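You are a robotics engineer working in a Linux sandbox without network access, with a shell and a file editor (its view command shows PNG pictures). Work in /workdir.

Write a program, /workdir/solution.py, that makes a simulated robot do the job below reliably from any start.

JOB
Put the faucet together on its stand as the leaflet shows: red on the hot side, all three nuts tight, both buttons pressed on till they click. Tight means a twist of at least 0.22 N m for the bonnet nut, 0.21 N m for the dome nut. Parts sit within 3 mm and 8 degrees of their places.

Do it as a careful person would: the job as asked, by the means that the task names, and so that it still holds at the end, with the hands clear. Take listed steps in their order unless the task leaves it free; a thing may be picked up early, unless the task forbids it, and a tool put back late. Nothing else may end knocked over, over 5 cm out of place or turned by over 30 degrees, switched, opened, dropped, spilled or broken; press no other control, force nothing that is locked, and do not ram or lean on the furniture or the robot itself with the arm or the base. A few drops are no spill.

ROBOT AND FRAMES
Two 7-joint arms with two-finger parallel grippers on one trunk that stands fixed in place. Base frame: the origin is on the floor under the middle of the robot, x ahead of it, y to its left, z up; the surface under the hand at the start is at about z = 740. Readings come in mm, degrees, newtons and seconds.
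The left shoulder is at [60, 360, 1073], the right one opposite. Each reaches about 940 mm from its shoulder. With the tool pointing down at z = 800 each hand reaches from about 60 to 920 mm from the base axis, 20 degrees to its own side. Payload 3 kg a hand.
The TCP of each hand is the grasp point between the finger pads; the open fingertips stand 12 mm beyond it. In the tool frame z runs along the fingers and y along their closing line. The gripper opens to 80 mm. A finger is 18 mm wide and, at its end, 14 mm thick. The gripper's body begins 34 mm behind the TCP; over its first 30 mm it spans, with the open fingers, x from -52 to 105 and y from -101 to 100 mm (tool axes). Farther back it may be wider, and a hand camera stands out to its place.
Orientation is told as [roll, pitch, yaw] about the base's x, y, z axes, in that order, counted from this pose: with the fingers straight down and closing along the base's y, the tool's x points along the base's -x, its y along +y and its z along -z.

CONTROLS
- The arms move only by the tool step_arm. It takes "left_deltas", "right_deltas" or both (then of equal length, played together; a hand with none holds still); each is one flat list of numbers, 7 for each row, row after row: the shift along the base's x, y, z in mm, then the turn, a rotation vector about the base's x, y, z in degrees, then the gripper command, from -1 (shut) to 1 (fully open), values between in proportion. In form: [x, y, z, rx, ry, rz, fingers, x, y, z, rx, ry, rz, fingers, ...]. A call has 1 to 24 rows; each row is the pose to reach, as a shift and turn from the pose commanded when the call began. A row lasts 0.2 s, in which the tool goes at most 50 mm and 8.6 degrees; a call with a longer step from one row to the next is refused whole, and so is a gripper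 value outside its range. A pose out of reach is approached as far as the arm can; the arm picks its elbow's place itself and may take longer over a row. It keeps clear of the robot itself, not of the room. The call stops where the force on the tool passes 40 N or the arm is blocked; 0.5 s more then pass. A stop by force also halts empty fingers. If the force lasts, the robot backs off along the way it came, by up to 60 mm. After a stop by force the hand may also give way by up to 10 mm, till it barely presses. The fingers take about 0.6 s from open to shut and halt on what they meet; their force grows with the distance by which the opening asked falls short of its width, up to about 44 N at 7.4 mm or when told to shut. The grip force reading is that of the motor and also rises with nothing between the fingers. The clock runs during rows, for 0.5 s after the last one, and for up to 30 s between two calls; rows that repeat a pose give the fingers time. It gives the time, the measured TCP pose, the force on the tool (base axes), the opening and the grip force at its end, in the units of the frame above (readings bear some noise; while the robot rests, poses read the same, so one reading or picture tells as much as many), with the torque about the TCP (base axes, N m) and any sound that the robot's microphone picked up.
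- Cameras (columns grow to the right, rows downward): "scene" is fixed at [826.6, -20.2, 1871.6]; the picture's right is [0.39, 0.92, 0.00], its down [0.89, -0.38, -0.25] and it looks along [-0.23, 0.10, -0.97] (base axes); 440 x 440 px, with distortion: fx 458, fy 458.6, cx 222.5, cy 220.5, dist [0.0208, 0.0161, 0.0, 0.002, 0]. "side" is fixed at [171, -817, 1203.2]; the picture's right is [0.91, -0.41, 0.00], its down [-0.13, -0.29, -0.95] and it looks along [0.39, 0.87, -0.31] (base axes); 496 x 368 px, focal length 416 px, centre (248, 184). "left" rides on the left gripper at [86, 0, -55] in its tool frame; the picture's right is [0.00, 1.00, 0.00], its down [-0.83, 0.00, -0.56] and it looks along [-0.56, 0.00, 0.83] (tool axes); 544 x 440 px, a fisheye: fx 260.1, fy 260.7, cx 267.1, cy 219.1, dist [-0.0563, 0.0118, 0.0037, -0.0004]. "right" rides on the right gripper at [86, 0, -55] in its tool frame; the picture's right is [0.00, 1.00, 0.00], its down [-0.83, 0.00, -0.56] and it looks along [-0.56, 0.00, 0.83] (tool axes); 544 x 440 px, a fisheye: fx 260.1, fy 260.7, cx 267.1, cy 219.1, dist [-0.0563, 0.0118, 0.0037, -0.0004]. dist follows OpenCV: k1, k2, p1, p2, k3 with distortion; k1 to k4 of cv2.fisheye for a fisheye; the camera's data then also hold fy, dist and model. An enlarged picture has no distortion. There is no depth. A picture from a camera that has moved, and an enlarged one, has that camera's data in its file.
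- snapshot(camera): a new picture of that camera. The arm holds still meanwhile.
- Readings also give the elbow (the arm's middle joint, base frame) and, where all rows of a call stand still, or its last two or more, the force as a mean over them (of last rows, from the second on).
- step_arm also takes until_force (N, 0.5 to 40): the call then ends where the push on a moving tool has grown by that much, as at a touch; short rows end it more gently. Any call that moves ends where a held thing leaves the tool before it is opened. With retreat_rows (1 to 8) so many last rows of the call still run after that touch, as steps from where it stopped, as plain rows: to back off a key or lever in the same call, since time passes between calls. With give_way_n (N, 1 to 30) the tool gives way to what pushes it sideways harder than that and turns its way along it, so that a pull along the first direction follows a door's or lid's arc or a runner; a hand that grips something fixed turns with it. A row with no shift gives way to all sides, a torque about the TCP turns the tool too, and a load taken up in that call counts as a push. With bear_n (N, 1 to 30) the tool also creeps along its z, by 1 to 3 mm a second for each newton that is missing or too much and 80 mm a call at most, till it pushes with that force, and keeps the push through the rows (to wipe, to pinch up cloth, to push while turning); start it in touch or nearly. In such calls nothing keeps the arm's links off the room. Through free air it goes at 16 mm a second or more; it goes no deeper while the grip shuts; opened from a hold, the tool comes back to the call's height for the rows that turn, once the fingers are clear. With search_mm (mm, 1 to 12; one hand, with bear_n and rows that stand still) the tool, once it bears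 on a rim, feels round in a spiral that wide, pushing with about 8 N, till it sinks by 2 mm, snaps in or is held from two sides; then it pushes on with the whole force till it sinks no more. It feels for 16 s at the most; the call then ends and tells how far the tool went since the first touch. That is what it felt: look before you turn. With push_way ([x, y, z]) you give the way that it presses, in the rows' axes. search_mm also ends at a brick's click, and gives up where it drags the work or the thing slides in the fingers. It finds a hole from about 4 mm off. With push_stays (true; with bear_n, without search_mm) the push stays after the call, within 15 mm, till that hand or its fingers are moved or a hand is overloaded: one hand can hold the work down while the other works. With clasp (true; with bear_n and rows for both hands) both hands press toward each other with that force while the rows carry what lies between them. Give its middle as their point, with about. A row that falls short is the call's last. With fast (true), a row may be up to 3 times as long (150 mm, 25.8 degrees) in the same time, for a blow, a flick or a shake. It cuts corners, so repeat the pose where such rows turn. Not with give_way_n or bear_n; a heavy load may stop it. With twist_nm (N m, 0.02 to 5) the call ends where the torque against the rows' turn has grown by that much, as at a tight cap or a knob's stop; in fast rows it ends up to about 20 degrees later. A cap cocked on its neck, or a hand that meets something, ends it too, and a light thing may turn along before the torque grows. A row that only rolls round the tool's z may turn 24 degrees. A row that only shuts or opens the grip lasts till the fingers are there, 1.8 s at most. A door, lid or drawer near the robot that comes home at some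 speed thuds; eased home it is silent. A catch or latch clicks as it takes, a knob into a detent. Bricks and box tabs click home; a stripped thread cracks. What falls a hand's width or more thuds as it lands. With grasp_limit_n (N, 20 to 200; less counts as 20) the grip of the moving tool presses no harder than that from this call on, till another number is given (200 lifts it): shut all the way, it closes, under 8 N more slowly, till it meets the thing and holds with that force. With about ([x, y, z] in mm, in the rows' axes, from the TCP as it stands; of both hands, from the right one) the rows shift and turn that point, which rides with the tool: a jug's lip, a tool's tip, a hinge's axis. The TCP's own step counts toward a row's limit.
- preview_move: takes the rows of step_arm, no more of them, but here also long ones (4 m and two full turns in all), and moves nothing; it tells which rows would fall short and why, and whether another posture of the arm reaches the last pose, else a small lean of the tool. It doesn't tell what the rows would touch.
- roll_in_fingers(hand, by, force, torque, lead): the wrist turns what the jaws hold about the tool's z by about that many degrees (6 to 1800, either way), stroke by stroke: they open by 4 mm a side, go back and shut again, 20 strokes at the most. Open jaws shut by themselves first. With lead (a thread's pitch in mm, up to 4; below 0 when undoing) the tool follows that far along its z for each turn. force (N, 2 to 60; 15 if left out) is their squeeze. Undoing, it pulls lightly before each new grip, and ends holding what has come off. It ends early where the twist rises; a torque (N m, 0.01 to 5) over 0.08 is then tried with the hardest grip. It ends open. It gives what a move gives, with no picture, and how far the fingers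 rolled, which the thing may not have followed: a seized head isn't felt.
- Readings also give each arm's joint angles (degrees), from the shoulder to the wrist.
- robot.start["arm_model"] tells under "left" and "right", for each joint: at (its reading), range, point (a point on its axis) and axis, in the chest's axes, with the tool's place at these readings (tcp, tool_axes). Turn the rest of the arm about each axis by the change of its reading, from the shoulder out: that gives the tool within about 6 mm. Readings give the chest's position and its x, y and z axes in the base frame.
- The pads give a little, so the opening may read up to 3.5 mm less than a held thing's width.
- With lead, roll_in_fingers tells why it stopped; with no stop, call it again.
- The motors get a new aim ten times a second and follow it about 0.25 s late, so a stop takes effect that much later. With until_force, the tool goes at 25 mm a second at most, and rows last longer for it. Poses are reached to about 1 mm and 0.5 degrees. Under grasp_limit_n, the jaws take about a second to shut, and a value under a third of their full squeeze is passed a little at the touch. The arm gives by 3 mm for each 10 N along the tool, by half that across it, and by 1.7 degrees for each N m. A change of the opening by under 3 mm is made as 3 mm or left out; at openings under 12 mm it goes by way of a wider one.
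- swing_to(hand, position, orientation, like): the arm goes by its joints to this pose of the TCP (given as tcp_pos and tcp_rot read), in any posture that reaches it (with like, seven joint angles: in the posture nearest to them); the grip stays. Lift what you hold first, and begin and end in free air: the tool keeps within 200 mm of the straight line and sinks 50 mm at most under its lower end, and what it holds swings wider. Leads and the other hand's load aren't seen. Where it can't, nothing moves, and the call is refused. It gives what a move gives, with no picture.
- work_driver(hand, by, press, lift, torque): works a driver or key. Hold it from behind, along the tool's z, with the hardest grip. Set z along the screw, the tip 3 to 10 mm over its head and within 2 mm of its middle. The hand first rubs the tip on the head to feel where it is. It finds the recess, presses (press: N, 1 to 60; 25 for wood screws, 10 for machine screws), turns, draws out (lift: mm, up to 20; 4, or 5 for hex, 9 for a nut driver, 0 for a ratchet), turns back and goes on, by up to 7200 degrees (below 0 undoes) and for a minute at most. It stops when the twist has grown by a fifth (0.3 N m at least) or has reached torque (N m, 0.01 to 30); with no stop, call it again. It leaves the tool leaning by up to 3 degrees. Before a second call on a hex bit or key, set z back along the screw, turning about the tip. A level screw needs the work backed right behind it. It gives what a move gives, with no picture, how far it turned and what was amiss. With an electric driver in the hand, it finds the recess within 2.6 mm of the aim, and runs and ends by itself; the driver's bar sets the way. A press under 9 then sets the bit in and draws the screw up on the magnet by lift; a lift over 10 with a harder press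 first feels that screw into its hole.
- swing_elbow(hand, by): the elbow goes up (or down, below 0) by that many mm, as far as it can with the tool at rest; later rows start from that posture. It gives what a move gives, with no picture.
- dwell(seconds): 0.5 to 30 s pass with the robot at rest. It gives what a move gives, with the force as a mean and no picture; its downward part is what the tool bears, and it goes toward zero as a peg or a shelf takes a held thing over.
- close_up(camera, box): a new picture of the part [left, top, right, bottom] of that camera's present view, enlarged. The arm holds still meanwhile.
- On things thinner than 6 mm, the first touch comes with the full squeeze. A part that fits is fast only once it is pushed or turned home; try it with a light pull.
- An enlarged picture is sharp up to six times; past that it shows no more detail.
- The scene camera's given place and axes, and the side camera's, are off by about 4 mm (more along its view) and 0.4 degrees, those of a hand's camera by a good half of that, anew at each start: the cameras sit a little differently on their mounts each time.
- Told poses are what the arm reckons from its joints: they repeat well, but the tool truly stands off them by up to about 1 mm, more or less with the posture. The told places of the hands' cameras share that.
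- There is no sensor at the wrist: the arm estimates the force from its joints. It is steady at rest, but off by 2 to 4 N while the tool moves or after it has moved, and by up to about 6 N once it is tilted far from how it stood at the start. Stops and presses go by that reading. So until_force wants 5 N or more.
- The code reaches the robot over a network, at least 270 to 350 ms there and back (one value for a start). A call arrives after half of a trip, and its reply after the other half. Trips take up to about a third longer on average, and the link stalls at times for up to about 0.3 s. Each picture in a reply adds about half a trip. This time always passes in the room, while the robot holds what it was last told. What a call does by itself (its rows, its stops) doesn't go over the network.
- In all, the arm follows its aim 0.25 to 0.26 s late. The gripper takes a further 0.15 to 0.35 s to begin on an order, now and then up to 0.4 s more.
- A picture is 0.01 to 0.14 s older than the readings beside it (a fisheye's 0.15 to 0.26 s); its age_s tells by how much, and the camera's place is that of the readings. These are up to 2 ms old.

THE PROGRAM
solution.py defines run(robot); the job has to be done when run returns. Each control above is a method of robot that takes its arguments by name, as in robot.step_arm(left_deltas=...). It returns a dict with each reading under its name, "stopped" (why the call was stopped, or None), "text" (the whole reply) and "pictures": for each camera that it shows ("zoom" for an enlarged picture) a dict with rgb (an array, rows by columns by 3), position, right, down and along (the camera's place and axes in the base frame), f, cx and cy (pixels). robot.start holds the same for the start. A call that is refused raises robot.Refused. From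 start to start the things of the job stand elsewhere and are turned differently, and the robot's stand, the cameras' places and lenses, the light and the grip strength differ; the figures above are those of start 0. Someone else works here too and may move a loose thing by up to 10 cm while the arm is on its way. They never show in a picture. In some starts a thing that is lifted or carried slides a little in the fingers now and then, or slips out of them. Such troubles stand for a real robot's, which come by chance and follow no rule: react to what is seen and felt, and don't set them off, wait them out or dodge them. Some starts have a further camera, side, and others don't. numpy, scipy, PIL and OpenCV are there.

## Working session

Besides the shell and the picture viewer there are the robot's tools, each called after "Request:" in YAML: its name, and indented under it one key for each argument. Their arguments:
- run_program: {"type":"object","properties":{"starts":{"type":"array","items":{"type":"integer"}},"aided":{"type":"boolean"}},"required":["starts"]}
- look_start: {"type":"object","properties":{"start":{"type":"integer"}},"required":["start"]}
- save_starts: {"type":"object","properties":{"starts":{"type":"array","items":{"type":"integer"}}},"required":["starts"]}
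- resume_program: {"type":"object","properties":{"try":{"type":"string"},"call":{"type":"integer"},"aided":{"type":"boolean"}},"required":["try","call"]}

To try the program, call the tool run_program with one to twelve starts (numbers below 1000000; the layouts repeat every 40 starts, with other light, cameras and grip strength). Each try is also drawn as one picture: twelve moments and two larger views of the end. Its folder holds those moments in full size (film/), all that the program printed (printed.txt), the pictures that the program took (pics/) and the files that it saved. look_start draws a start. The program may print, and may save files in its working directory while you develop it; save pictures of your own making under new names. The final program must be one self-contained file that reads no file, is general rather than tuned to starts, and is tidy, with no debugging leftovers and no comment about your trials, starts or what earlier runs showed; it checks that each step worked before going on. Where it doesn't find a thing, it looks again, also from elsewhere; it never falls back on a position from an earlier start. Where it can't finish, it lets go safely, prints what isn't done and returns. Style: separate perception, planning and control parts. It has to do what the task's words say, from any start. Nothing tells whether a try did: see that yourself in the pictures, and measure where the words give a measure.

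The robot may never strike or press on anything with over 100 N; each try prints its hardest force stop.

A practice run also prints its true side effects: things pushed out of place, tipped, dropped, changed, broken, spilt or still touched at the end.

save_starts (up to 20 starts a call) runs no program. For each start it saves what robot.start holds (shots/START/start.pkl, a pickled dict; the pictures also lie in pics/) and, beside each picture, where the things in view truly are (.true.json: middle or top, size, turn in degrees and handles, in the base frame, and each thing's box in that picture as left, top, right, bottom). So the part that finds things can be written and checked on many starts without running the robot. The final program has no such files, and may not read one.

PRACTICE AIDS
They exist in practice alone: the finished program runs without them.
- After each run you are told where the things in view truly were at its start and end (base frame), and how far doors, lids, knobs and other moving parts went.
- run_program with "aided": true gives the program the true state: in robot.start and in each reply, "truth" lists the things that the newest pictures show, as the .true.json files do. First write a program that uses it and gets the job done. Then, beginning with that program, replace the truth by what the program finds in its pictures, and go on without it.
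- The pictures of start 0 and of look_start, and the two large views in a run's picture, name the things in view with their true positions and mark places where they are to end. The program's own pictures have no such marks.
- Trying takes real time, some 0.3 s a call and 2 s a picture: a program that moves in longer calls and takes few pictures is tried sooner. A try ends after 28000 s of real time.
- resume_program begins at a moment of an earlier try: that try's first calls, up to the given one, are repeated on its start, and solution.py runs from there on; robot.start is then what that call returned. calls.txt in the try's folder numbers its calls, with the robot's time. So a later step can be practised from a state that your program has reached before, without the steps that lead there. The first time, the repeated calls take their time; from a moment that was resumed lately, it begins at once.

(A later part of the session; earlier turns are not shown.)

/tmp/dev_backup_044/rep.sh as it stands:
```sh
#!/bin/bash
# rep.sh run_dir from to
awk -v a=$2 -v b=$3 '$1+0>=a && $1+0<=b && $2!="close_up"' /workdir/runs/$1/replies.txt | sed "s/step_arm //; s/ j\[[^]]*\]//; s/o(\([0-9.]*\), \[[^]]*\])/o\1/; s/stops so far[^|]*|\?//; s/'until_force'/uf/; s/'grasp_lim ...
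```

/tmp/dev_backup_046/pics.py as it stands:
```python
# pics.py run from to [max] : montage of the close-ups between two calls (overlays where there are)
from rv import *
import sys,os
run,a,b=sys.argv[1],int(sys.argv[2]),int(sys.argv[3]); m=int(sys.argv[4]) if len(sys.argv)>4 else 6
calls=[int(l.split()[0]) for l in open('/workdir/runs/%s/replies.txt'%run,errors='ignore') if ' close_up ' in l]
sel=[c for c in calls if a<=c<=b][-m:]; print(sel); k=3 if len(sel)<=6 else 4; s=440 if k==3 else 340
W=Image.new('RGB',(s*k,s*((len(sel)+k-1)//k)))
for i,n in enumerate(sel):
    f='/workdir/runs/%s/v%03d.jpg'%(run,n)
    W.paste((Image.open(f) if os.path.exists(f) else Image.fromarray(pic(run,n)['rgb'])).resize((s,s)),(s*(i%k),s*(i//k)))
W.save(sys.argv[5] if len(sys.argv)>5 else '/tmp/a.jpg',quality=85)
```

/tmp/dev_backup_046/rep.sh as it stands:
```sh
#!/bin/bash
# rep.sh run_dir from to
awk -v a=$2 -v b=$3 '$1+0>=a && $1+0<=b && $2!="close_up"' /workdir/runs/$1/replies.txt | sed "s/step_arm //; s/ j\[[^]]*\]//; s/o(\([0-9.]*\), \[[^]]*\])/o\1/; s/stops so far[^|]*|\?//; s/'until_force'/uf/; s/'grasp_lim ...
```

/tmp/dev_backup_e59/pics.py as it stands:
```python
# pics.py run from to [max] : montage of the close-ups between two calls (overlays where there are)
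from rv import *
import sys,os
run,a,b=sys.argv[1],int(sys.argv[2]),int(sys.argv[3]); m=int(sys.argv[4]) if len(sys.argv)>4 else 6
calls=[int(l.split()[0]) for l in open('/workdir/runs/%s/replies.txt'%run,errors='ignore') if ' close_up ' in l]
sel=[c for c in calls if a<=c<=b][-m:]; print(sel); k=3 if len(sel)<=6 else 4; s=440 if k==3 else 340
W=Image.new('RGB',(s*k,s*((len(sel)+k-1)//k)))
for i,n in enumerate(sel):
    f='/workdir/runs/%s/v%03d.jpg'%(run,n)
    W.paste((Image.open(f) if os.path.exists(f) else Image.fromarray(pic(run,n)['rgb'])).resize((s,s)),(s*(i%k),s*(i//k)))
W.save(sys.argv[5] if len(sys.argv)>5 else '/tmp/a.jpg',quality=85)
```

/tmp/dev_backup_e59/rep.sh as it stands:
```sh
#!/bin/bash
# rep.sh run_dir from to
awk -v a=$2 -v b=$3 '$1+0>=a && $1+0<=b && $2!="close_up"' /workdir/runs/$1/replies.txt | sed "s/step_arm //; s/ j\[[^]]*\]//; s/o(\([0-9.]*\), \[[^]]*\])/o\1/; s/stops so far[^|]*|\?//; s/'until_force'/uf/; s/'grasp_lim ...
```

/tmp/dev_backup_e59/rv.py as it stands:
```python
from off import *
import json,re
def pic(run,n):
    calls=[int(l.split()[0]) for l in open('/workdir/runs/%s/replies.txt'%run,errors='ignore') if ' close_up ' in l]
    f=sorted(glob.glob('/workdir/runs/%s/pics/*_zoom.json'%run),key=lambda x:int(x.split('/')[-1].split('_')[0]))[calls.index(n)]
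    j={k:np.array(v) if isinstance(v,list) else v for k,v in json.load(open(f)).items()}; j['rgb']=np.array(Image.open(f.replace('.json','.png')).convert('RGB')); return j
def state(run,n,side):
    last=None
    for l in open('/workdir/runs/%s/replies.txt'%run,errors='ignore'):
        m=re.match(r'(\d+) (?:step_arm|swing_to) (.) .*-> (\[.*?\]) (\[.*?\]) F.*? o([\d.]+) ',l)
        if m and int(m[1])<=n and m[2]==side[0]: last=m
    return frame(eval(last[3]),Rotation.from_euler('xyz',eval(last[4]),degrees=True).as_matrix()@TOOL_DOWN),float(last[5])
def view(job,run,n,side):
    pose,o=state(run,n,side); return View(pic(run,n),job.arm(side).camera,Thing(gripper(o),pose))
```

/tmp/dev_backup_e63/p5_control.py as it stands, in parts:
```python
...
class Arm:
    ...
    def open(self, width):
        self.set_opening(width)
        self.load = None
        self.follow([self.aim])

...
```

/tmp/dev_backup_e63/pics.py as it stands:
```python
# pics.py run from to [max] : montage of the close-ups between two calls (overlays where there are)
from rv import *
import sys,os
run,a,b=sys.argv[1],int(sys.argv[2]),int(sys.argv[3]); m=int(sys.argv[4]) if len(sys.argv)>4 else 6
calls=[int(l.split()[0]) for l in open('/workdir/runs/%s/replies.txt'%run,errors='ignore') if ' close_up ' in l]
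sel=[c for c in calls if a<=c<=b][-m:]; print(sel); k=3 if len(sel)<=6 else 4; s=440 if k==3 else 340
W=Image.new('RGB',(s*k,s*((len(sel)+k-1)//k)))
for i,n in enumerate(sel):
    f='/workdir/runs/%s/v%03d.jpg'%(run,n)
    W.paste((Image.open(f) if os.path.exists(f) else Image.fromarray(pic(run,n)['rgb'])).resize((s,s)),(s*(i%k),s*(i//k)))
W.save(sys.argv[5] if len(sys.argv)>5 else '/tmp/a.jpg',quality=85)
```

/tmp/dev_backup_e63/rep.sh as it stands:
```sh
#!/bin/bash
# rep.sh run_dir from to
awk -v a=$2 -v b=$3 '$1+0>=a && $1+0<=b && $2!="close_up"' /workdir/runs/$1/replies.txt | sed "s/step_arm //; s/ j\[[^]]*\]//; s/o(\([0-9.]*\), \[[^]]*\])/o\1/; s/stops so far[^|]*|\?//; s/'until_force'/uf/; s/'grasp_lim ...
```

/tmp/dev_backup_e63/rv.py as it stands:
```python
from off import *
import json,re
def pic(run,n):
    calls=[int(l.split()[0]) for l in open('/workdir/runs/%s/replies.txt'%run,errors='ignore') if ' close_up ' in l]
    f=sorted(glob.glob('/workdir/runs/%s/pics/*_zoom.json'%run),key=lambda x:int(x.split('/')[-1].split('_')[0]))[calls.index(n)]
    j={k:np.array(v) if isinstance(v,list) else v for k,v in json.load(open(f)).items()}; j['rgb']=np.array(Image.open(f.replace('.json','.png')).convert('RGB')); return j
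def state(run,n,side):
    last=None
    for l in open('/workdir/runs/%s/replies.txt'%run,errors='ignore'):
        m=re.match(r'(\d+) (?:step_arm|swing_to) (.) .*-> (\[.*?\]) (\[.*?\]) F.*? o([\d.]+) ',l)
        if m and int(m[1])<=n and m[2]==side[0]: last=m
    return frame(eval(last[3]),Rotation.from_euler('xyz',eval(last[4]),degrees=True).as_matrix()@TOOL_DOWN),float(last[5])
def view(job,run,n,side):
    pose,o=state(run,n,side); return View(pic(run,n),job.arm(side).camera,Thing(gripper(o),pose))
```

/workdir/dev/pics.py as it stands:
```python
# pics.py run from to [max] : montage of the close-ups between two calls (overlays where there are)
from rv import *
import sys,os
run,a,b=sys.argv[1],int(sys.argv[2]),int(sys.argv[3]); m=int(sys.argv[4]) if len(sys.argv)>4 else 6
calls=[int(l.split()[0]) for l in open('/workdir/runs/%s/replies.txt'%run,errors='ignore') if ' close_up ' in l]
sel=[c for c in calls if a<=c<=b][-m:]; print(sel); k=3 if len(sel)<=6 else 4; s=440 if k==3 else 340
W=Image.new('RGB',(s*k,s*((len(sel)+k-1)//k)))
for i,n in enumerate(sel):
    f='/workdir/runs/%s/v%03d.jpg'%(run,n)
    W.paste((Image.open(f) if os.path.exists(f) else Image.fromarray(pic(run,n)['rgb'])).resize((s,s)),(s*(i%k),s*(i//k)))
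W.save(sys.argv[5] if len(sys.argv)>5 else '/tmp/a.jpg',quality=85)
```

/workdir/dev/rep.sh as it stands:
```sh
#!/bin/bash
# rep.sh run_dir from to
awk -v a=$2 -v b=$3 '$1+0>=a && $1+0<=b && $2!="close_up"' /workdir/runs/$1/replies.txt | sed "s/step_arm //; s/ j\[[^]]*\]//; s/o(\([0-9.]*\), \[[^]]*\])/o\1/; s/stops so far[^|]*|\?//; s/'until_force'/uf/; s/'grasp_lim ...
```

```bash
cd /workdir/dev; grep -a "^\[\(3[4-9]\|4[0-9]\)[0-9]\]\|Trouble" /workdir/runs/054_start41/printed.txt | cut -c1-190 | head -60; python pics.py 054_start41 355 420 6
```

```text
Trouble: the deck plate is not home.
Trouble: the deck plate is not where it was.
[342]     drive [0.2  0.36 3.85] [-0.7  1.7 12.8]
[344]   pressed the deck plate left -0.15 clicks 0 err [-0.6  0.5  0. ] tilt 0
[344] checkpoint step2
[344] pick valve seat@[432.3  16.  740. ] y-0.0 t0.0 s0.49 left yaw -90 lean 0 cost 3.81
[354]   gripped 17.30 36.6
[355]   in hand valve seat@[432.7  14.9 740.2] y0.0 t0.1 s0.50 shift [-0.01  0.   -0.23] turn 0.00 err [ 0.6 -0.1  0.2] tilt 0
[359]   in hand valve seat@[625.2  -1.1 876.2] y0.4 t0.2 s0.87 shift [-2.46  0.    1.08] turn 0.00 err [ 0.1 -2.1 -1.8] tilt 1
[361]   aligned 0 [0.04 0.08 0.09] [-0.2  -0.2   0.01]
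[364]     drive [ 0.44 -0.12  3.79] [-0.2  1.3 12.4]
[365]   sank to 28.79 [0. 0. 0.]
[367]   in hand valve seat@[626.3   1.  875.8] y0.4 t0.3 s0.83 shift [-0.05  0.    0.23] turn 0.00 err [ 0.2 -2.  -1.2] tilt 1
[373]   aligned 2 [-0.16  0.23  0.56] [-0.2  -0.3   0.01]
[376]     drive [-0.16 -0.37  3.26] [-4.1  2.6 13.3]
[377]   sank to 28.36 [1.2 0.  0. ]
[379]   in hand valve seat@[626.1   0.9 876.8] y0.4 t0.3 s0.81 shift [-0.06  0.    0.11] turn 0.00 err [ 0.  -2.2 -1.2] tilt 1
[389]   aligned 4 [0.24 0.37 0.65] [-0.2  -0.3   0.01]
[390]     drive [-0.36  0.27  3.45] [-0.8  1.   1.6]
[390]   sank to 28.45 [-1.2  0.   0. ]
[392]   in hand valve seat@[625.4   1.  876.9] y0.4 t0.1 s0.80 shift [-0.12  0.   -0.02] turn 0.00 err [ 0.3 -2.  -1.1] tilt 1
[394]   aligned 0 [-0.26 -0.14 -0.42] [0.4  0.1  0.01]
[398]     drive [ 0.44 -0.54  3.18] [-2.3  0.7 11.7]
[399]   sank to 28.18 [0.  1.2 0. ]
[401]   in hand valve seat@[625.8   0.9 876.8] y0.4 t0.1 s0.79 shift [-0.02 -0.    0.26] turn 0.00 ERR [-0.3 -3.1 -2.2] tilt 2
[403]   aligned 0 [-0.26  0.24  0.22] [-0.1  -0.1   0.01]
[407]     drive [-0.36 -1.16 -1.08] [-0.2 -4.1  2.3]
[408]   sank to 23.92 [-0.  -1.2  0. ]
[408]     drive [ 0.04 -1.26 -1.08] [ 0.9 -1.8  2.4]
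[408]   released at 23.92 clicks 0
[418]     drive [0.07 0.22 4.1 ] [-1.8  0.3  2.5]
[419]   pressed the valve seat on the hot side right 0.10 clicks 0 err [-0.2  0.5  0. ] tilt 0
[419] checkpoint step3
[419] pick valve seat@[776.7 -57.5 740. ] y-0.0 t0.0 s0.54 right yaw 45 lean 0 cost 6.36
[428]   gripped 17.30 37.1
[429]   in hand valve seat@[776.9 -57.1 740.5] y0.0 t0.1 s0.58 shift [-0.05  0.   -0.04] turn 0.00 err [-0.2 -0.1  0.5] tilt 0
[433]   in hand valve seat@[625.8 -99.4 875.8] y15.2 t0.1 s0.69 shift [-2.29  0.    1.23] turn 0.00 ERR [ 1.7  2.6 -1.2] tilt 0
[437]   aligned 1 [ 0.06 -0.31 -0.33] [-0.    0.   -0.39]
[441]     drive [0.46 1.09 2.37] [ 1.6  2.6 11.2]
[442]   sank to 27.57 [0. 0. 0.]
[444]     drive [0.26 1.29 2.37] [-1.3 -0.3  1.7]
[444]   released at 27.37 clicks 0
[452]     drive [ 0.38  0.02 11.6 ] [-0.5 -0.6  1.7]
[453]   pressed the valve seat on the cold side right 7.60 clicks 0 ERR [ -0.2   0.5 -20. ] tilt 24
[461]     drive [ 1.18  0.62 11.5 ] [-3.1 -3.3  6.3]
[462]   pressed the valve seat on the cold side right 7.50 clicks 0 ERR [ -0.2   0.5 -20. ] tilt 25
[470]     drive [-0.32  0.52 10.7 ] [-15.5  -5.5  35.4]
[472]   pressed the valve seat on the cold side right 7.40 clicks 0 ERR [ -0.2   0.5 -20. ] tilt 26
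[480]     drive [-0.32  0.02 10.7 ] [-14.2  -5.8  35. ]
[482]   pressed the valve seat on the cold side right 7.30 clicks 0 ERR [ -0.2   0.5 -20. ] tilt 26
[489]     drive [ 0.08 -0.58 11.5 ] [-2.6 -2.   6.2]
[490]   pressed the valve seat on the cold side right 7.50 clicks 0 ERR [ -0.2   0.5 -20. ] tilt 26
Trouble: the valve seat on the cold side is not home.
[490] TROUBLE 
Trouble: no hand can take the valve seat.
[492] TROUBLE 
Trouble: no hand can take the valve seat.
Trouble: no hand can take the valve seat.
Trouble: no hand can take the valve seat.
Trouble: no hand can take the valve seat.
[355, 359, 367, 379, 392, 401]
```

View /tmp/a.jpg

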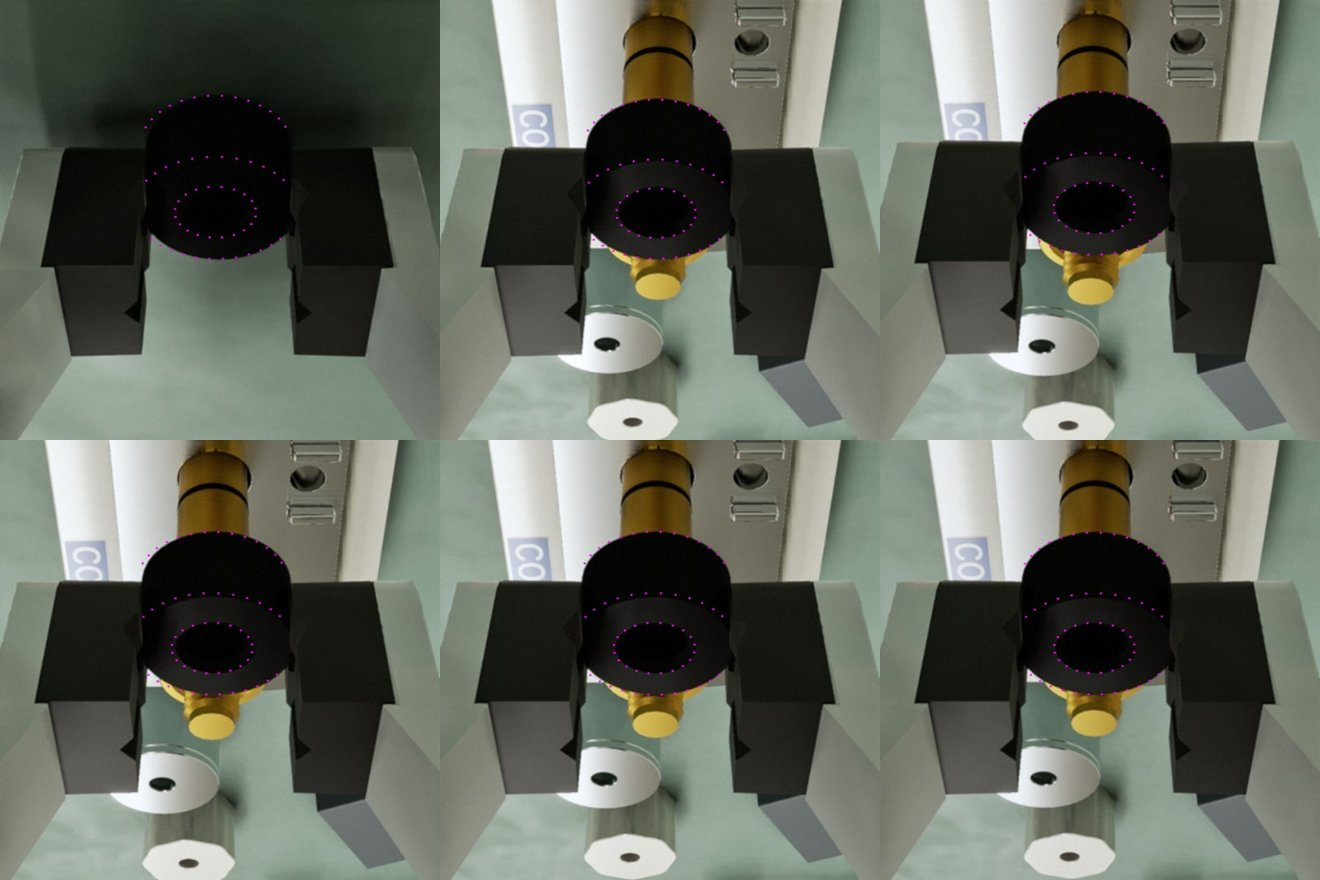

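```bash
cd /workdir/dev; cat > t46.py <<'EOF'
import glob,re,numpy as np
for d in sorted(glob.glob('/workdir/runs/04[4-7]_start*')+glob.glob('/workdir/runs/054_start*')):
    prev=None
    for l in open(d+'/printed.txt',errors='ignore'):
        if '] pick' in l: prev=None
        m=re.search(r'in hand (.*?)@.* s([\d.]+) shift \[(.*?)\] turn ([\d.]+) (?:err|ERR) \[(.*?)\] tilt (\d+)',l)
        if m:
            sh=np.array(m[3].split(),float); e=np.array(m[5].split(),float)
            if m[1] not in('gasket','deck plate','spout','lift rod') and (abs(sh[0])>0.7 or float(m[4])>1): print(d[14:],l.split()[0],m[1],'s',m[2],'shift',sh,'turn',m[4],'err',e,'tilt',m[6],'| before',prev)
            prev=(m[2],e.tolist())
EOF
python t46.py | cut -c1-190 | head -70
```

```text
046_start10 [245] red cartridge s 0.84 shift [-3.19  0.47  1.38] turn 0.00 err [ 1.6 -0.5 -0.6] tilt 0 | before ('0.80', [-1.4, 0.9, -0.7])
046_start11 [219] valve seat s 0.89 shift [-2.92  0.85  1.75] turn 0.00 err [-1.1 -1.1 -0.1] tilt 0 | before ('0.45', [1.7, 1.0, 1.1])
046_start11 [238] valve seat s 0.63 shift [-1.93 -0.05  0.91] turn 0.00 err [ 1.5  1.  -0.6] tilt 1 | before ('0.49', [0.4, -0.2, 0.2])
046_start11 [313] red cartridge s 0.80 shift [-3.37 -0.94  2.34] turn 0.00 err [ 2.4 -1.6 -0.7] tilt 0 | before ('0.91', [0.5, 1.0, -0.1])
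046_start12 [203] valve seat s 0.67 shift [-2.68  0.49  1.21] turn 0.00 err [ 0.5  2.3 -0.7] tilt 0 | before ('0.51', [0.1, 0.5, 0.1])
046_start12 [245] blue cartridge s 0.78 shift [-1.18  0.22 -0.54] turn 0.00 err [ 0.9 -0.3  2.1] tilt 1 | before ('0.90', [0.3, -0.1, 0.5])
046_start12 [265] trim sleeve s 0.88 shift [-1.33  0.01  0.89] turn 0.00 err [-0.8 -2.8 -1.1] tilt 0 | before ('0.77', [-0.1, -0.7, 0.5])
046_start12 [517] bonnet nut s 0.88 shift [-2.27 -0.    1.26] turn 0.00 err [ 0.7 -3.3 -0.2] tilt 0 | before ('0.89', [0.3, -0.3, 0.9])
046_start14 [415] blue cartridge/side s 0.93 shift [-2.16 -0.61  1.46] turn 0.00 err [-0.6 -0.2  0.3] tilt 90 | before ('0.80', [-1.8, -1.4, 0.3])
046_start16 [983] trim sleeve s 0.88 shift [-2.16  0.16  1.59] turn 0.00 err [1.1 0.6 0. ] tilt 1 | before ('0.79', [1.2, -1.6, 1.5])
046_start17 [164] valve seat s 0.68 shift [-2.78  0.04  1.11] turn 0.00 err [ 0.5 -1.  -0.4] tilt 0 | before ('0.47', [-0.4, 0.1, 0.7])
046_start18 [197] valve seat s 0.64 shift [-2.08  0.16  1.5 ] turn 0.00 err [ 1.7  1.1 -1.6] tilt 0 | before ('0.55', [0.4, 0.2, 0.1])
046_start18 [355] bonnet nut s 0.84 shift [-2.51 -0.42  0.99] turn 0.00 err [ 0.1 -1.8  0.2] tilt 0 | before ('0.90', [0.1, 0.0, 1.1])
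054_start12 [228] valve seat s 0.64 shift [-2.66 -0.    2.19] turn 0.00 err [ 0.8  2.4 -1.6] tilt 1 | before ('0.47', [0.2, 0.1, 0.5])
054_start12 [305] handle s 0.87 shift [-2.79  0.14  2.02] turn 2.23 err [-3.7  1.7 -0.6] tilt 0 | before ('0.64', [1.2, -0.2, -0.0])
054_start14 [220] valve seat s 0.59 shift [ 1.22 -0.01 -3.15] turn 15.11 err [-1.5 -0.1  2.2] tilt 0 | before None
054_start14 [244] valve seat s 0.55 shift [-3.21  0.    2.74] turn 0.00 err [ 0.5  1.5 -1.5] tilt 1 | before ('0.45', [0.5, -1.8, 0.9])
054_start15 [161] valve seat s 0.91 shift [-2.29  0.    2.21] turn 0.00 err [-0.7 -1.8 -1.5] tilt 0 | before ('0.76', [-0.7, -0.1, 0.3])
054_start17 [1319] handle s 0.82 shift [-1.22  0.01  5.85] turn 1.15 err [ 0.8 -0.5  0. ] tilt 0 | before ('0.23', [0.8, -1.7, 7.0])
054_start19 [346] bonnet nut s 0.86 shift [-2.33 -0.    1.69] turn 0.00 err [-0.7 -1.7 -0.6] tilt 0 | before ('0.89', [-0.4, -0.4, 0.7])
054_start19 [956] trim sleeve s 0.89 shift [-1.78 -0.    1.02] turn 0.00 err [-0.1 -1.1  0.6] tilt 0 | before ('0.83', [-0.0, 0.7, 1.3])
054_start41 [359] valve seat s 0.87 shift [-2.46  0.    1.08] turn 0.00 err [ 0.1 -2.1 -1.8] tilt 1 | before ('0.50', [0.6, -0.1, 0.2])
054_start41 [433] valve seat s 0.69 shift [-2.29  0.    1.23] turn 0.00 err [ 1.7  2.6 -1.2] tilt 0 | before ('0.58', [-0.2, -0.1, 0.5])
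054_start43 [1064] handle s 0.89 shift [-1.99  0.    0.92] turn 0.00 err [ 1.1  2.4 -0.8] tilt 0 | before ('0.94', [0.6, -0.2, 0.5])
054_start47 [206] valve seat s 0.67 shift [-2.06 -0.    1.55] turn 0.00 err [ 1.7 -1.  -0.8] tilt 0 | before ('0.78', [1.3, -0.0, 2.1])
054_start47 [377] bonnet nut s 0.86 shift [-2.   -0.    1.67] turn 0.00 err [ 0.9 -0.2 -0.3] tilt 0 | before ('0.90', [-0.3, 1.7, 1.4])
```

```bash
cd /workdir/dev; cat > t47.py <<'EOF'
import glob,re,numpy as np
for d in sorted(glob.glob('/workdir/runs/04[4-7]_start*')+glob.glob('/workdir/runs/054_start*')):
    L=open(d+'/printed.txt',errors='ignore').read().split('\n'); name=None; out=[]
    for i,l in enumerate(L):
        if '] pick' in l: name=l.split('pick ')[1].split('@')[0]
        if name=='valve seat':
            if 'in hand' in l: err=re.search(r'(?:err|ERR) \[(.*?)\]',l); err=np.array(err[1].split(),float) if err else None
            if 'sank to' in l: out.append('%.1f/F%.0f/e%.1f'%(float(l.split('sank to')[1].split()[0]),float(L[i-1].rstrip(']').split()[-1].strip('[')) if 'drive' in L[i-1] else -9,np.hypot(*err[:2])))
            if 'pressed the valve' in l: out.append('t'+l.split('tilt')[-1].strip()+';')
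    print(d[14:],' '.join(out)[:170])
EOF
python t47.py
```

```text
044_start4 25.8/F-0/e1.1 t0; 24.6/F5/e1.2 t0;
044_start5 25.9/F11/e0.4 t0; 25.7/F11/e0.8 t0;
044_start6 25.4/F2/e1.5 t0; 25.1/F1/e1.1 t0;
044_start7 
044_start8 24.6/F0/e1.4 t0; 25.1/F-0/e0.9 t0;
044_start9 28.4/F-0/e0.6 29.7/F1/e1.2 26.5/F0/e1.1 t0;
045_start0 25.4/F2/e0.8 t0; 25.2/F2/e0.6 t0;
045_start10 24.7/F1/e0.9 t0; 25.9/F11/e0.9 t0;
045_start11 25.0/F6/e1.7 t0; 26.3/F-1/e0.2 t0;
045_start12 26.6/F0/e1.4 t0; t0; t0; t0; 26.7/F10/e0.7 t0;
045_start13 25.1/F3/e0.2 t0; 25.3/F2/e0.4 t0;
045_start16 24.2/F-2/e0.9 t0; 25.9/F1/e1.2 t22;
045_start7 28.4/F10/e1.7 30.2/F0/e1.7 26.1/F12/e1.6 t0; 27.8/F1/e1.2 t0;
045_start9 28.2/F1/e1.1 28.9/F11/e0.9 26.4/F-0/e0.8 t0; 25.3/F0/e0.8 t0;
046_start10 25.4/F0/e0.9 t0; 25.6/F8/e1.0 t0;
046_start11 25.8/F14/e1.3 t0; 25.0/F3/e1.8 t0;
046_start12 26.4/F8/e1.1 t0; t0; t0; t0; 24.6/F9/e2.4 t0;
046_start14 25.8/F10/e2.3 t0; 26.9/F1/e0.6 t14;
046_start15 
046_start16 25.2/F-1/e0.4 t17; 25.6/F11/e1.7 t0;
046_start17 25.9/F9/e1.1 t0; 25.1/F1/e0.4 t0;
046_start18 25.4/F3/e0.2 t0; 25.2/F-1/e2.0 t0;
046_start19 
047_start15 
047_start16 
047_start19 
054_start12 25.3/F0/e1.5 t0; t0; 25.2/F9/e2.5 t39;
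054_start14 25.4/F3/e1.0 t0; 26.6/F8/e1.6 t0;
054_start15 27.8/F10/e1.9 t0; 24.5/F-0/e2.2 t0;
054_start17 26.0/F9/e1.1 t0; 25.4/F0/e0.3 t26;
054_start19 25.0/F1/e0.6 t0; 25.3/F1/e1.5 t17;
054_start41 28.8/F12/e2.1 28.4/F13/e2.0 28.4/F2/e2.2 28.2/F12/e2.0 23.9/F2/e3.1 t0; 27.6/F11/e3.1 t24; t25; t26; t26; t26;
054_start42 25.1/F2/e0.6 t0; 24.8/F0/e0.6 t0;
054_start43 24.7/F4/e0.5 t0; 25.1/F3/e0.5 t0;
054_start47 24.6/F2/e2.0 t0; 26.6/F2/e0.5 t0;
```

```bash
cd /workdir/dev; for r in 054_start17 054_start19 045_start16 046_start14 046_start16; do echo == $r; grep -a -B7 "pressed the valve seat.*tilt [1-9][0-9]" /workdir/runs/$r/printed.txt | cut -c1-150 | head -9;  grep -a "pressed the cartridge" /workdir/runs/$r/printed.txt | cut -c1-120 | head -3; done; grep -a "^\[3[6-9][0-9]\]\|^\[40" /workdir/runs/054_start12/printed.txt | cut -c1-150 | head -24
```

```text
== 054_start17
[249]   in hand valve seat@[624.8  48.4 876.4] y90.0 t0.2 s0.57 shift [-0.15 -0.    0.5 ] turn 0.00 err [-0.1  0.3  0.4] tilt 0
[255]   aligned 2 [ 0.28 -0.04  0.03] [ 0.19 -0.12  0.09]
[256]     drive [-0.22  0.46  0.43] [ 1.3 -0.6  0.4]
[256]   sank to 25.43 [0. 0. 0.]
[256]     drive [-0.22  0.46  0.43] [ 1.3 -0.6  0.4]
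[256]   released at 25.43 clicks 0
[266]     drive [-0.29  0.07  3.8 ] [1.3 0.  2.6]
[267]   pressed the valve seat on the cold side right -0.20 clicks 0 ERR [-0.1 -1.7 -5. ] tilt 26
[436]   pressed the cartridge on the hot side left 0.10 clicks 0 err [ 0.2 -0.7  0.5] tilt 1
[473]   pressed the cartridge on the cold side right 0.10 clicks 0 err [-0.1 -1.7  0.5] tilt 1
== 054_start19
[189]   in hand valve seat@[622.9  49.9 876.7] y-15.2 t0.4 s0.53 shift [-0.11  0.    0.1 ] turn 0.00 err [-1.2  0.9 -0.3] tilt 0
[193]   aligned 1 [-0.16  0.   -0.26] [ 0.27 -0.24  0.02]
[194]     drive [ 0.34 -0.1   0.34] [1.1 0.5 1. ]
[194]   sank to 25.34 [0. 0. 0.]
[194]     drive [ 0.34 -0.1   0.34] [1.1 0.5 1. ]
[194]   released at 25.34 clicks 0
[204]     drive [ 0.14 -0.22  3.6 ] [-1.  -3.3 10.2]
[206]   pressed the valve seat on the cold side right -0.30 clicks 0 err [-1.9 -0.1 -2. ] tilt 17
[288]   pressed the cartridge on the hot side left -0.20 clicks 0 err [-2.6 -0.1  0.5] tilt 1
[331]   pressed the cartridge on the cold side right -0.30 clicks 0 err [-2.9 -0.1  0.5] tilt 0
== 045_start16
[193]   in hand valve seat@[676.3  -1.1 830.5] y-0.3 t0.1 s0.42 shift [-0.1   0.56 -0.24] free 0.49 err [ 1.2 -0.1  0.5] tilt 0
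[194]   aligned 0 [-0.31  0.06  0.16] [ 0.    0.   -0.18]
[197]     drive [-0.11 -0.04  0.86] [-0.3  1.   1. ]
[197]   sank to 25.86 [0. 0. 0.]
[203]     drive [-0.01  0.06  0.76] [-2.9 -1.2 10.8]
[204]   released at 25.76 clicks 0
[213]     drive [-0.17 -0.25  4.4 ] [-5.  -3.4 11.8]
[215]   pressed the valve seat on the cold side right 0.50 clicks 0 ERR [ 1.2 -0.4 -4. ] tilt 22
[285]   pressed the cartridge on the hot side left -0.00 clicks 0 err [ 0.4 -0.4  0.5] tilt 0
[325]   pressed the cartridge on the cold side right 0.90 clicks 0 err [ 0.2 -1.4 -0.5] tilt 3
== 046_start14
[297]   in hand valve seat@[624.3  47.4 876.6] y29.7 t0.2 s0.49 shift [-0.14 -0.69  0.02] turn 0.00 err [ 0.2 -0.6  0.6] tilt 0
[299]   aligned 0 [-0.22 -0.17  0.09] [ 0.2   0.1  -0.09]
[301]     drive [0.38 0.43 1.89] [-0.3  1.1  1. ]
[301]   sank to 26.89 [0. 0. 0.]
[303]     drive [0.58 0.33 1.89] [-0.5  1.2  0.6]
[303]   released at 26.89 clicks 0
[312]     drive [-0.19 -0.05  5.1 ] [ 0.5 -2.2  0.7]
[313]   pressed the valve seat on the cold side right 1.10 clicks 0 err [-0.4 -1.  -2. ] tilt 14
[371]   pressed the cartridge on the hot side left 0.70 clicks 0 err [-1.1  0.   0.5] tilt 1
[460]   pressed the cartridge on the cold side right 1.10 clicks 0 err [-1.4 -1.   0.5] tilt 1
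== 046_start16
[184]   in hand valve seat@[675.1 101.5 876.7] y30.1 t0.3 s0.46 shift [-0.11 -1.28  0.31] turn 0.00 err [-0.   0.4  0.7] tilt 0
[188]   aligned 1 [ 0.02  0.01 -0.23] [-0.2   0.1   0.02]
[190]     drive [-0.18 -0.39  0.17] [-1.1 -1.9 -1.4]
[190]   sank to 25.17 [0. 0. 0.]
[190]     drive [-0.18 -0.39  0.17] [-1.1 -1.9 -1.4]
[190]   released at 25.17 clicks 0
[198]     drive [-0.22  0.44  4.2 ] [-1.8 -0.7  0.1]
[199]   pressed the valve seat on the hot side left 0.20 clicks 0 err [ 1.2 -0.4 -2. ] tilt 17
[341]   pressed the cartridge on the hot side left -0.30 clicks 0 err [ 0.2 -0.4  0.5] tilt 1
[380]   pressed the cartridge on the cold side right 0.50 clicks 0 err [1.1 0.6 0.5] tilt 0
[360]   refused it found no way there; nothing moved
[360]   unwound [-113.2  -43.1  125.2   75.1   34.7   78.9  -76.9] [-113.2  -43.1  125.2   75.1   34.7   78.9  -76.9]
[361]   unwound [-113.2  -43.1  125.2   75.1   34.7   78.9  -76.9] [ 35.4  13.4  -9.5 103.4   2.4  63.4 -65.3]
[364]   in hand blue cartridge@[675.1  -0.6 877.4] y89.7 t0.1 s0.91 shift [-0.05  0.   -0.13] turn 0.00 err [ 0.   0.2 -0.1] tilt 0
[366]   aligned 0 [ 0.2   0.26 -0.03] [ 0.   -0.   -0.36]
[374]     drive [0.1  0.06 0.37] [ 0.7  0.7 12.5]
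[375]   sank to 25.57 [0. 0. 0.]
[378]     drive [0.3  2.66 0.37] [-0.6  3.5 21.6]
[379]   released at 12.17 clicks 0
[383]   off [0.9  0.36 2.83] [ 0.22 -0.01  0.14]
[384]   off [0.2  0.06 2.83] [-0.15 -0.26  0.14]
[384] TROUBLE 
[387]   off [-0.9  -0.7  -5.48] [-0.25  0.37 -0.4 ]
[394]     drive [ 0.6  -0.04 12.5 ] [ 1.7  0.2 11.6]
[396]   pressed the cartridge on the cold side right 8.70 clicks 0 ERR [-1.6 -1.5 -8.5] tilt 6
[402]     drive [ 3.1   2.76 11.3 ] [-0.9 -0.5  3.6]
[405]   off [ 2.6  2.5 -2.3] [ 0.73 -1.34  0.33]
[406]   pressed the cartridge on the cold side right 7.50 clicks 0 ERR [-3.6 -2.5 -6.5] tilt 12
```

```bash
cd /workdir/dev; grep -a -A1 "close_up" /workdir/runs/054_start12/replies.txt | grep -av "^--" | paste - - | python -c "
import sys,re
for l in sys.stdin:
    n=int(l.split()[0])
    m=[t for t in eval(l.split('truth')[1]) if t[0] in('valve seat','blue cartridge') and abs(t[1][0]-675)<20 and abs(t[1][1])<20]
    if m and n>220: print(n,m)
" | head -14; ./rep.sh 054_start12 366 412 200 48 | grep -v close_up
```

```text
228 [('valve seat', [675.0, 0.0, 882.0], 1)]
265 [('valve seat', [675.0, -1.0, 809.0], 39)]
316 [('valve seat', [675.0, -1.0, 809.0], 39)]
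319 [('valve seat', [675.0, -1.0, 809.0], 39)]
321 [('valve seat', [675.0, -1.0, 809.0], 39)]
364 [('valve seat', [675.0, -1.0, 809.0], 39), ('blue cartridge', [675.0, -1.0, 907.0], 0)]
435 [('valve seat', [675.0, -1.0, 803.0], 38), ('blue cartridge', [680.0, 4.0, 841.0], 16)]
436 [('valve seat', [675.0, -1.0, 803.0], 38), ('blue cartridge', [680.0, 4.0, 841.0], 16)]
438 [('valve seat', [675.0, -1.0, 803.0], 38), ('blue cartridge', [680.0, 4.0, 841.0], 16)]
443 [('valve seat', [675.0, -1.0, 803.0], 38), ('blue cartridge', [680.0, 4.0, 841.0], 16)]
444 [('valve seat', [675.0, -1.0, 803.0], 38), ('blue cartridge', [680.0, 4.0, 841.0], 16)]
446 [('valve seat', [675.0, -1.0, 803.0], 38), ('blue cartridge', [680.0, 4.0, 841.0], 16)]
449 [('valve seat', [675.0, -1.0, 803.0], 38), ('blue cartridge', [680.0, 4.0, 841.0], 16)]
550 [('blue cartridge', [680.0, 4.0, 841.0], 16)]
366 r rows1 [-0.2,0,-4.1,-0.1,0.1,-0.1,-1] {} -> [675.7,-0.4,870] [0,0.1,89.8] F[-1,0.7,2.7] o8.1 
367 r rows4 [-0.3,-0.3,-6,-0,-0,0.2,-1] {uf: 10} -> [675.1,-0.6,866.6] [0,0.1,90.4] F[1.1,-0.1,3.4] o8.1 
368 r rows2 [0.3,-0,-2.6,0,0,0,-1] {uf: 9.3} -> [675.7,-0.4,866.2] [0,0,90.4] F[-1.3,-0.5,9.1] o8.1 
369 r rows1 [-0.1,-0.2,-1.4,0,0,0,-1] {uf: 5} -> [675.7,-0.4,865.9] [-0.1,0,90.4] F[-0.2,-0.7,10.3] o8.1 
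370 r rows1 [-0.1,-0.2,-1,0,0,0,-1] {uf: 5} -> [675.9,-0.5,865.6] [-0.1,0,90.4] F[-0.4,-0.9,11.7] o8.1 
371 r rows1 [-0.3,-0.1,-0.4,0,0,0,-1] {uf: 5} -> [675.9,-0.5,865.2] [-0.1,0,90.4] F[-0.2,-1,11.2] o8.1 
372 r rows1 [-0.3,-0.1,-0.6,0,0,0,-1] {uf: 5} -> [675.8,-0.5,864.9] [-0.3,-0.1,90.4] F[1.1,1,11] o8.1 
373 r rows1 [-0.2,-0.1,-0.7,0,0,0,-1] {uf: 5} -> [675.7,-0.5,864.7] [-0.3,-0.1,90.4] F[0.9,1,10.6] o8.1 
374 r rows1 [-0.1,-0.1,-0.7,0,0,0,-1] {uf: 5} -> [675.6,-0.6,864.4] [-0.4,-0.1,90.4] F[0.7,0.7,12.5] o8.1 
375 r rows1 [1.1,1.1,7.7,0,0,0,-1] {} -> [675.4,-0.5,864.1] [0,0,90.4] F[0.9,0.2,2.3] o8.1 
376 r rows7 [0.1,-0.1,-10,0,0,0,-1] {uf: 34} -> [676.6,-0.6,863.8] [-0.1,0.1,90.4] F[-2.1,-1.8,16.3] o8.1 
377 r rows7 [-0.8,-0,-10,0,0,0,-1] {uf: 20} -> [676.1,2.9,856.4] [-0.3,-0.2,90.4] F[-5.1,2.9,19.5] o8.1 
378 r rows4 [-0.4,-0.8,-5.9,0,0,0,-1] {uf: 16.8} -> [675.8,2,850.9] [-0.2,-0.3,90.5] F[-0.6,3.5,21.6] o8.1 
379 r rows1 [1.3,3.6,12.4,0,0,0,-1] {} -> [675.9,2.2,850.7] [0.1,0.2,90.4] F[1.8,1.7,4] o8.1 
380 r rows1 [0,0,0,0,0,0,-0.6] {} -> [675.9,2.1,850.6] [0.2,0.2,90.4] F[2.1,0.9,3.1] o17 
381 r rows3 [0,0,59.1,0,0,0,-0.6] {} -> [675.6,2.2,909.4] [0.2,0.2,90.3] F[2.3,0,-0.9] o17 
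382 r rows4 [-0.2,-2.6,40.4,0.1,-0.2,-30.1,-1] {} -> [675.4,-0.4,950.5] [0.1,-0.1,60.1] F[1.2,-0.2,-0.5] o0 
383 r rows5 [0.1,-0,-69.1,-0.1,-0,0,-1] {} -> [676.4,-0.1,884] [0.1,-0.2,60.3] F[2.2,0.2,8.4] o0 
384 r rows1 [-0.9,-0.4,-2.8,-0.2,0,-0.1,-1] {} -> [675.7,-0.4,884] [-0.3,0,60.3] F[2.6,0,9.7] o0 
385 l rows1 [0.4,0.3,0.2,0.1,0,-0.1,-0.9] {} -> [380.5,520.7,1060.4] [-0.2,-0.1,0.1] F[-0.4,0,-1.3] o4 
386 r rows1 [0,0,0,0,0,0,-0.9] {} -> [675.5,-0.6,884.1] [-0.3,0.1,60.4] F[1.6,-1.4,0] o4 
387 r rows2 [0,0,26.2,0,0,0,-0.9] {} -> [674.8,-1.1,904.7] [-0.1,0.4,59.9] F[0.4,0.6,0.3] o4 
388 r rows1 [0.9,0.7,5.5,0.2,-0.4,0.4,-0.9] {} -> [675.8,-0.4,909.8] [-0.4,0,60.4] F[0.8,-0.1,1] o4 
389 r rows2 [-0.3,-0.1,40,0.2,0.3,-0.2,-1] {} -> [675.5,-0,950.4] [0.1,-0.3,60.4] F[1,1.5,0.8] o0 
390 r rows4 [0,-0.3,-51.2,-0.2,0,-0.1,-1] {} -> [675.4,-0.8,898.8] [0.1,-0.2,60.4] F[-0.5,-0.7,1.9] o0 
391 r rows7 [0.1,0.4,-9.9,-0.1,0,-0.1,-1] {uf: 10} -> [675.1,-0.3,888.9] [0,0.2,60] F[0.1,-0.3,1] o0 
392 r rows7 [0.3,-0.1,-10,0,0,0,-1] {uf: 10.9} -> [676.6,0.6,883.5] [-0.2,-0.1,60] F[0.2,-1.1,9.2] o0 
393 r rows2 [-0.8,-0.7,-1.1,0,0,0,-1] {uf: 5} -> [676.2,-0.1,883.5] [-0.2,-0.2,60] F[1.5,0.8,10.1] o0 
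394 r rows1 [-0.5,-0.3,-0.7,0,0,0,-1] {uf: 5} -> [676.1,-0.5,883.5] [-0.3,-0.2,60] F[1.7,0.2,11.6] o0 
395 r rows1 [1.5,0.8,6.3,0,0,0,-1] {} -> [676.1,-0.5,883.7] [-0.1,0.1,60] F[0.2,-1.2,0.9] o0 
396 r rows2 [0,0,26.5,0,0,0,-1] {} -> [676,-0.7,910.2] [-0.1,0.1,60] F[1.2,-0.3,-1] o0 
397 r rows1 [-0.5,0.2,39.9,0.1,0,0.1,-1] {} -> [675.3,-1.3,950] [0,0.2,60] F[0.7,-1.8,-3.5] o0 
398 r rows4 [0.1,0.5,-51,0.1,-0.1,0.1,-1] {} -> [675.4,-0,899.2] [0,0.2,60] F[1,0.2,2.3] o0 
399 r rows7 [0.1,-0.6,-10.1,0.1,-0.1,0.1,-1] {uf: 34} -> [675.8,-0.5,888.7] [0,0.2,60] F[-0.1,-1.5,-0.2] o0 
400 r rows7 [-0.2,0,-10,0,0,0,-1] {uf: 36.5} -> [676.1,-0.1,883.4] [-0.2,-0.2,60.5] F[-0.4,1.6,8] o0 
401 r rows7 [-0.4,-0.3,-10,0,0,0,-1] {uf: 28.3} -> [677.8,2.1,882.3] [-0.5,-0.8,60.5] F[-0.1,2,22.6] o0 
402 r rows7 [-0.8,-0.8,-10,0,0,0,-1] {uf: 13.7} -> [678.6,2.3,882.3] [-0.9,-1.4,60.4] F[-0.9,-0.5,3.6] o0 UF7
403 r rows1 [2.6,2.2,-0.4,0,0,0,-1] {} -> [681.9,3.9,882.5] [-0.9,-1.3,60.4] F[-1.7,-2,4.9] o0 
404 r rows1 [3.3,1.6,0.2,0,0,0,-1] {} -> [684.2,4.9,882.5] [-0.8,-1.2,60.4] F[-4.4,-3.5,5.7] o0 
405 r rows2 [0,0,27.5,0,0,0,-1] {} -> [684.5,6.4,907.7] [-0.8,-1.3,60.5] F[3,-2.7,0.4] o0 
406 r rows1 [-2.6,-2.5,2.3,-0.7,1.3,-0.3,-1] {} -> [682.7,3.5,910.3] [-0.2,0,59.9] F[0.5,0.7,-0.2] o0 
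407 r rows1 [-6.9,-4.1,39.8,0.1,0.1,0.2,-1] {} -> [675.7,-0.9,949.3] [0.2,0,60.4] F[1.1,-0.1,0.3] o0 
408 r rows4 [-0.1,0.3,-50.6,-0.1,-0.1,-0.1,-1] {} -> [675.1,-0,899.8] [0.1,0,60.3] F[1.2,-0.9,1.1] o0 
409 r rows7 [0.5,-0.6,-10.5,-0,-0.1,-0.1,-1] {uf: 34} -> [675.4,-0.3,889.3] [0.1,0,60.3] F[1.6,-1.4,1.9] o0 
410 r rows7 [0.1,-0.1,-10,0,0,0,-1] {uf: 33.2} -> [675.8,-0.6,882.5] [0.1,-0.2,60.3] F[-1.4,-0.8,7.6] o0 
411 r rows7 [-0.2,0.1,-10,0,0,0,-1] {uf: 27.5} -> [676.3,-0.6,882.1] [-0.2,-0.7,60.2] F[-6.9,-4.3,24.2] o0 
412 r rows7 [-0.6,0.1,-10,0,0,0,-1] {uf: 10.9} -> [677.6,0,882.1] [-0.3,-0.8,59.9] F[0.9,-1,4.4] o0 UF7
```

```bash
cd /workdir/dev; grep -a "^\[\(10[0-9]\|11[0-9]\|2[3-9][0-9]\|3[0-4][0-9]\)\]\|^\[44\]" /workdir/runs/054_start41/printed.txt | grep -av drive | cut -c1-190 | head -40; python pics.py 054_start41 100 119 6
```

```text
[44] calibrated left stand@[625.7 -49.9 790. ] y-0.0 t0.0 s0.86 6
[44] survey; missing [] 3
[44] pick gasket@[666.5 255.  757.6] y-32.8 t1.0 s0.71 left yaw -123 lean 1 cost 4.26
[105]   pressed the gasket left 0.05 clicks 0 err [0.4 0.5 0.5] tilt 0
[105] checkpoint step1
[105] pick deck plate@[760.4  25.5 743.1] y-77.4 t1.8 s0.69 left yaw -167 lean 2 cost 6.66
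[111]   located deck plate@[761.5  25.3 743.6] y-77.3 t1.8 s0.56 0.26 ERR [-38.6  -5.    3.6] tilt 0
[114]   gripped 54.70 36.8
[115]   in hand deck plate@[760.7  25.7 744. ] y-77.3 t1.1 s0.37 shift [-0.72 -0.11 -0.39] turn 2.42 ERR [-39.6  -7.6   4.1] tilt 0
[119]   in hand deck plate@[625.  -49.5 876.6] y0.1 t0.3 s0.29 shift [ 0.64 -0.26  0.44] turn 0.12 ERR [ -1.5 -39.6   4.6] tilt 1
[231]   sank to 25.71 [0.  2.4 0. ]
[231]   released at 25.71 clicks 0
[239]   pressed the deck plate left 22.25 clicks 0 ERR [ -0.6 -49.5 -27. ] tilt 0
[247]   pressed the deck plate left 18.45 clicks 0 ERR [  2.4 -49.5 -27. ] tilt 0
[254]   pressed the deck plate left 21.25 clicks 0 ERR [  2.4 -49.5 -27. ] tilt 0
[261]   pressed the deck plate left 21.65 clicks 0 ERR [  3.4 -51.5 -27. ] tilt 0
[268]   pressed the deck plate left 21.35 clicks 0 ERR [  2.4 -54.5 -27. ] tilt 0
[268] TROUBLE 
[270] pick deck plate@[624.9 -49.5 814.4] y-0.0 t0.0 s0.00 left yaw -90 lean 0 cost 3.88
[274]   located deck plate@[633.  -43.6 819.6] y-177.6 t7.0 s0.18 0.33 ERR [  2.8 -49.2  -0.9] tilt 0
[274] TROUBLE 1.67 times; it has an f, cx and cy of its own
[306] strays deck plate@[623.2   4.9 820.3] y3.8 t0.3 s0.60 err [0.8 0.1 0.3] tilt 0
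[306] survey; missing [] 3
[306] pick deck plate@[623.2   4.9 820.3] y3.8 t0.3 s0.60 right yaw 94 lean 0 cost 3.62
[309]   unwound [-147.    55.5  128.5  149.6  -41.5   76.7    9.1] [  3.  -39.9 -25.5 147.7 -17.1  69.8 -11.1]
[318]   gripped 54.90 37.0
[319]   in hand deck plate@[622.2   5.1 820.8] y3.6 t0.5 s0.76 shift [0.24 0.22 0.25] turn 0.06 err [-0.4  0.3  0.8] tilt 0
[323]   in hand deck plate@[624.9 -49.1 877.1] y-0.1 t0.3 s0.81 shift [ 0.   -0.38  0.03] turn 0.13 err [-0.6  1.   1.1] tilt 0
[325]   aligned 0 [-0.22 -0.27 -0.11] [ 0.17  0.1  -0.05]
[330]   sank to 27.39 [0. 0. 0.]
[330]   released at 27.39 clicks 0
[344]   pressed the deck plate left -0.15 clicks 0 err [-0.6  0.5  0. ] tilt 0
[344] checkpoint step2
[344] pick valve seat@[432.3  16.  740. ] y-0.0 t0.0 s0.49 left yaw -90 lean 0 cost 3.81
[108, 109, 111, 115, 119]
```

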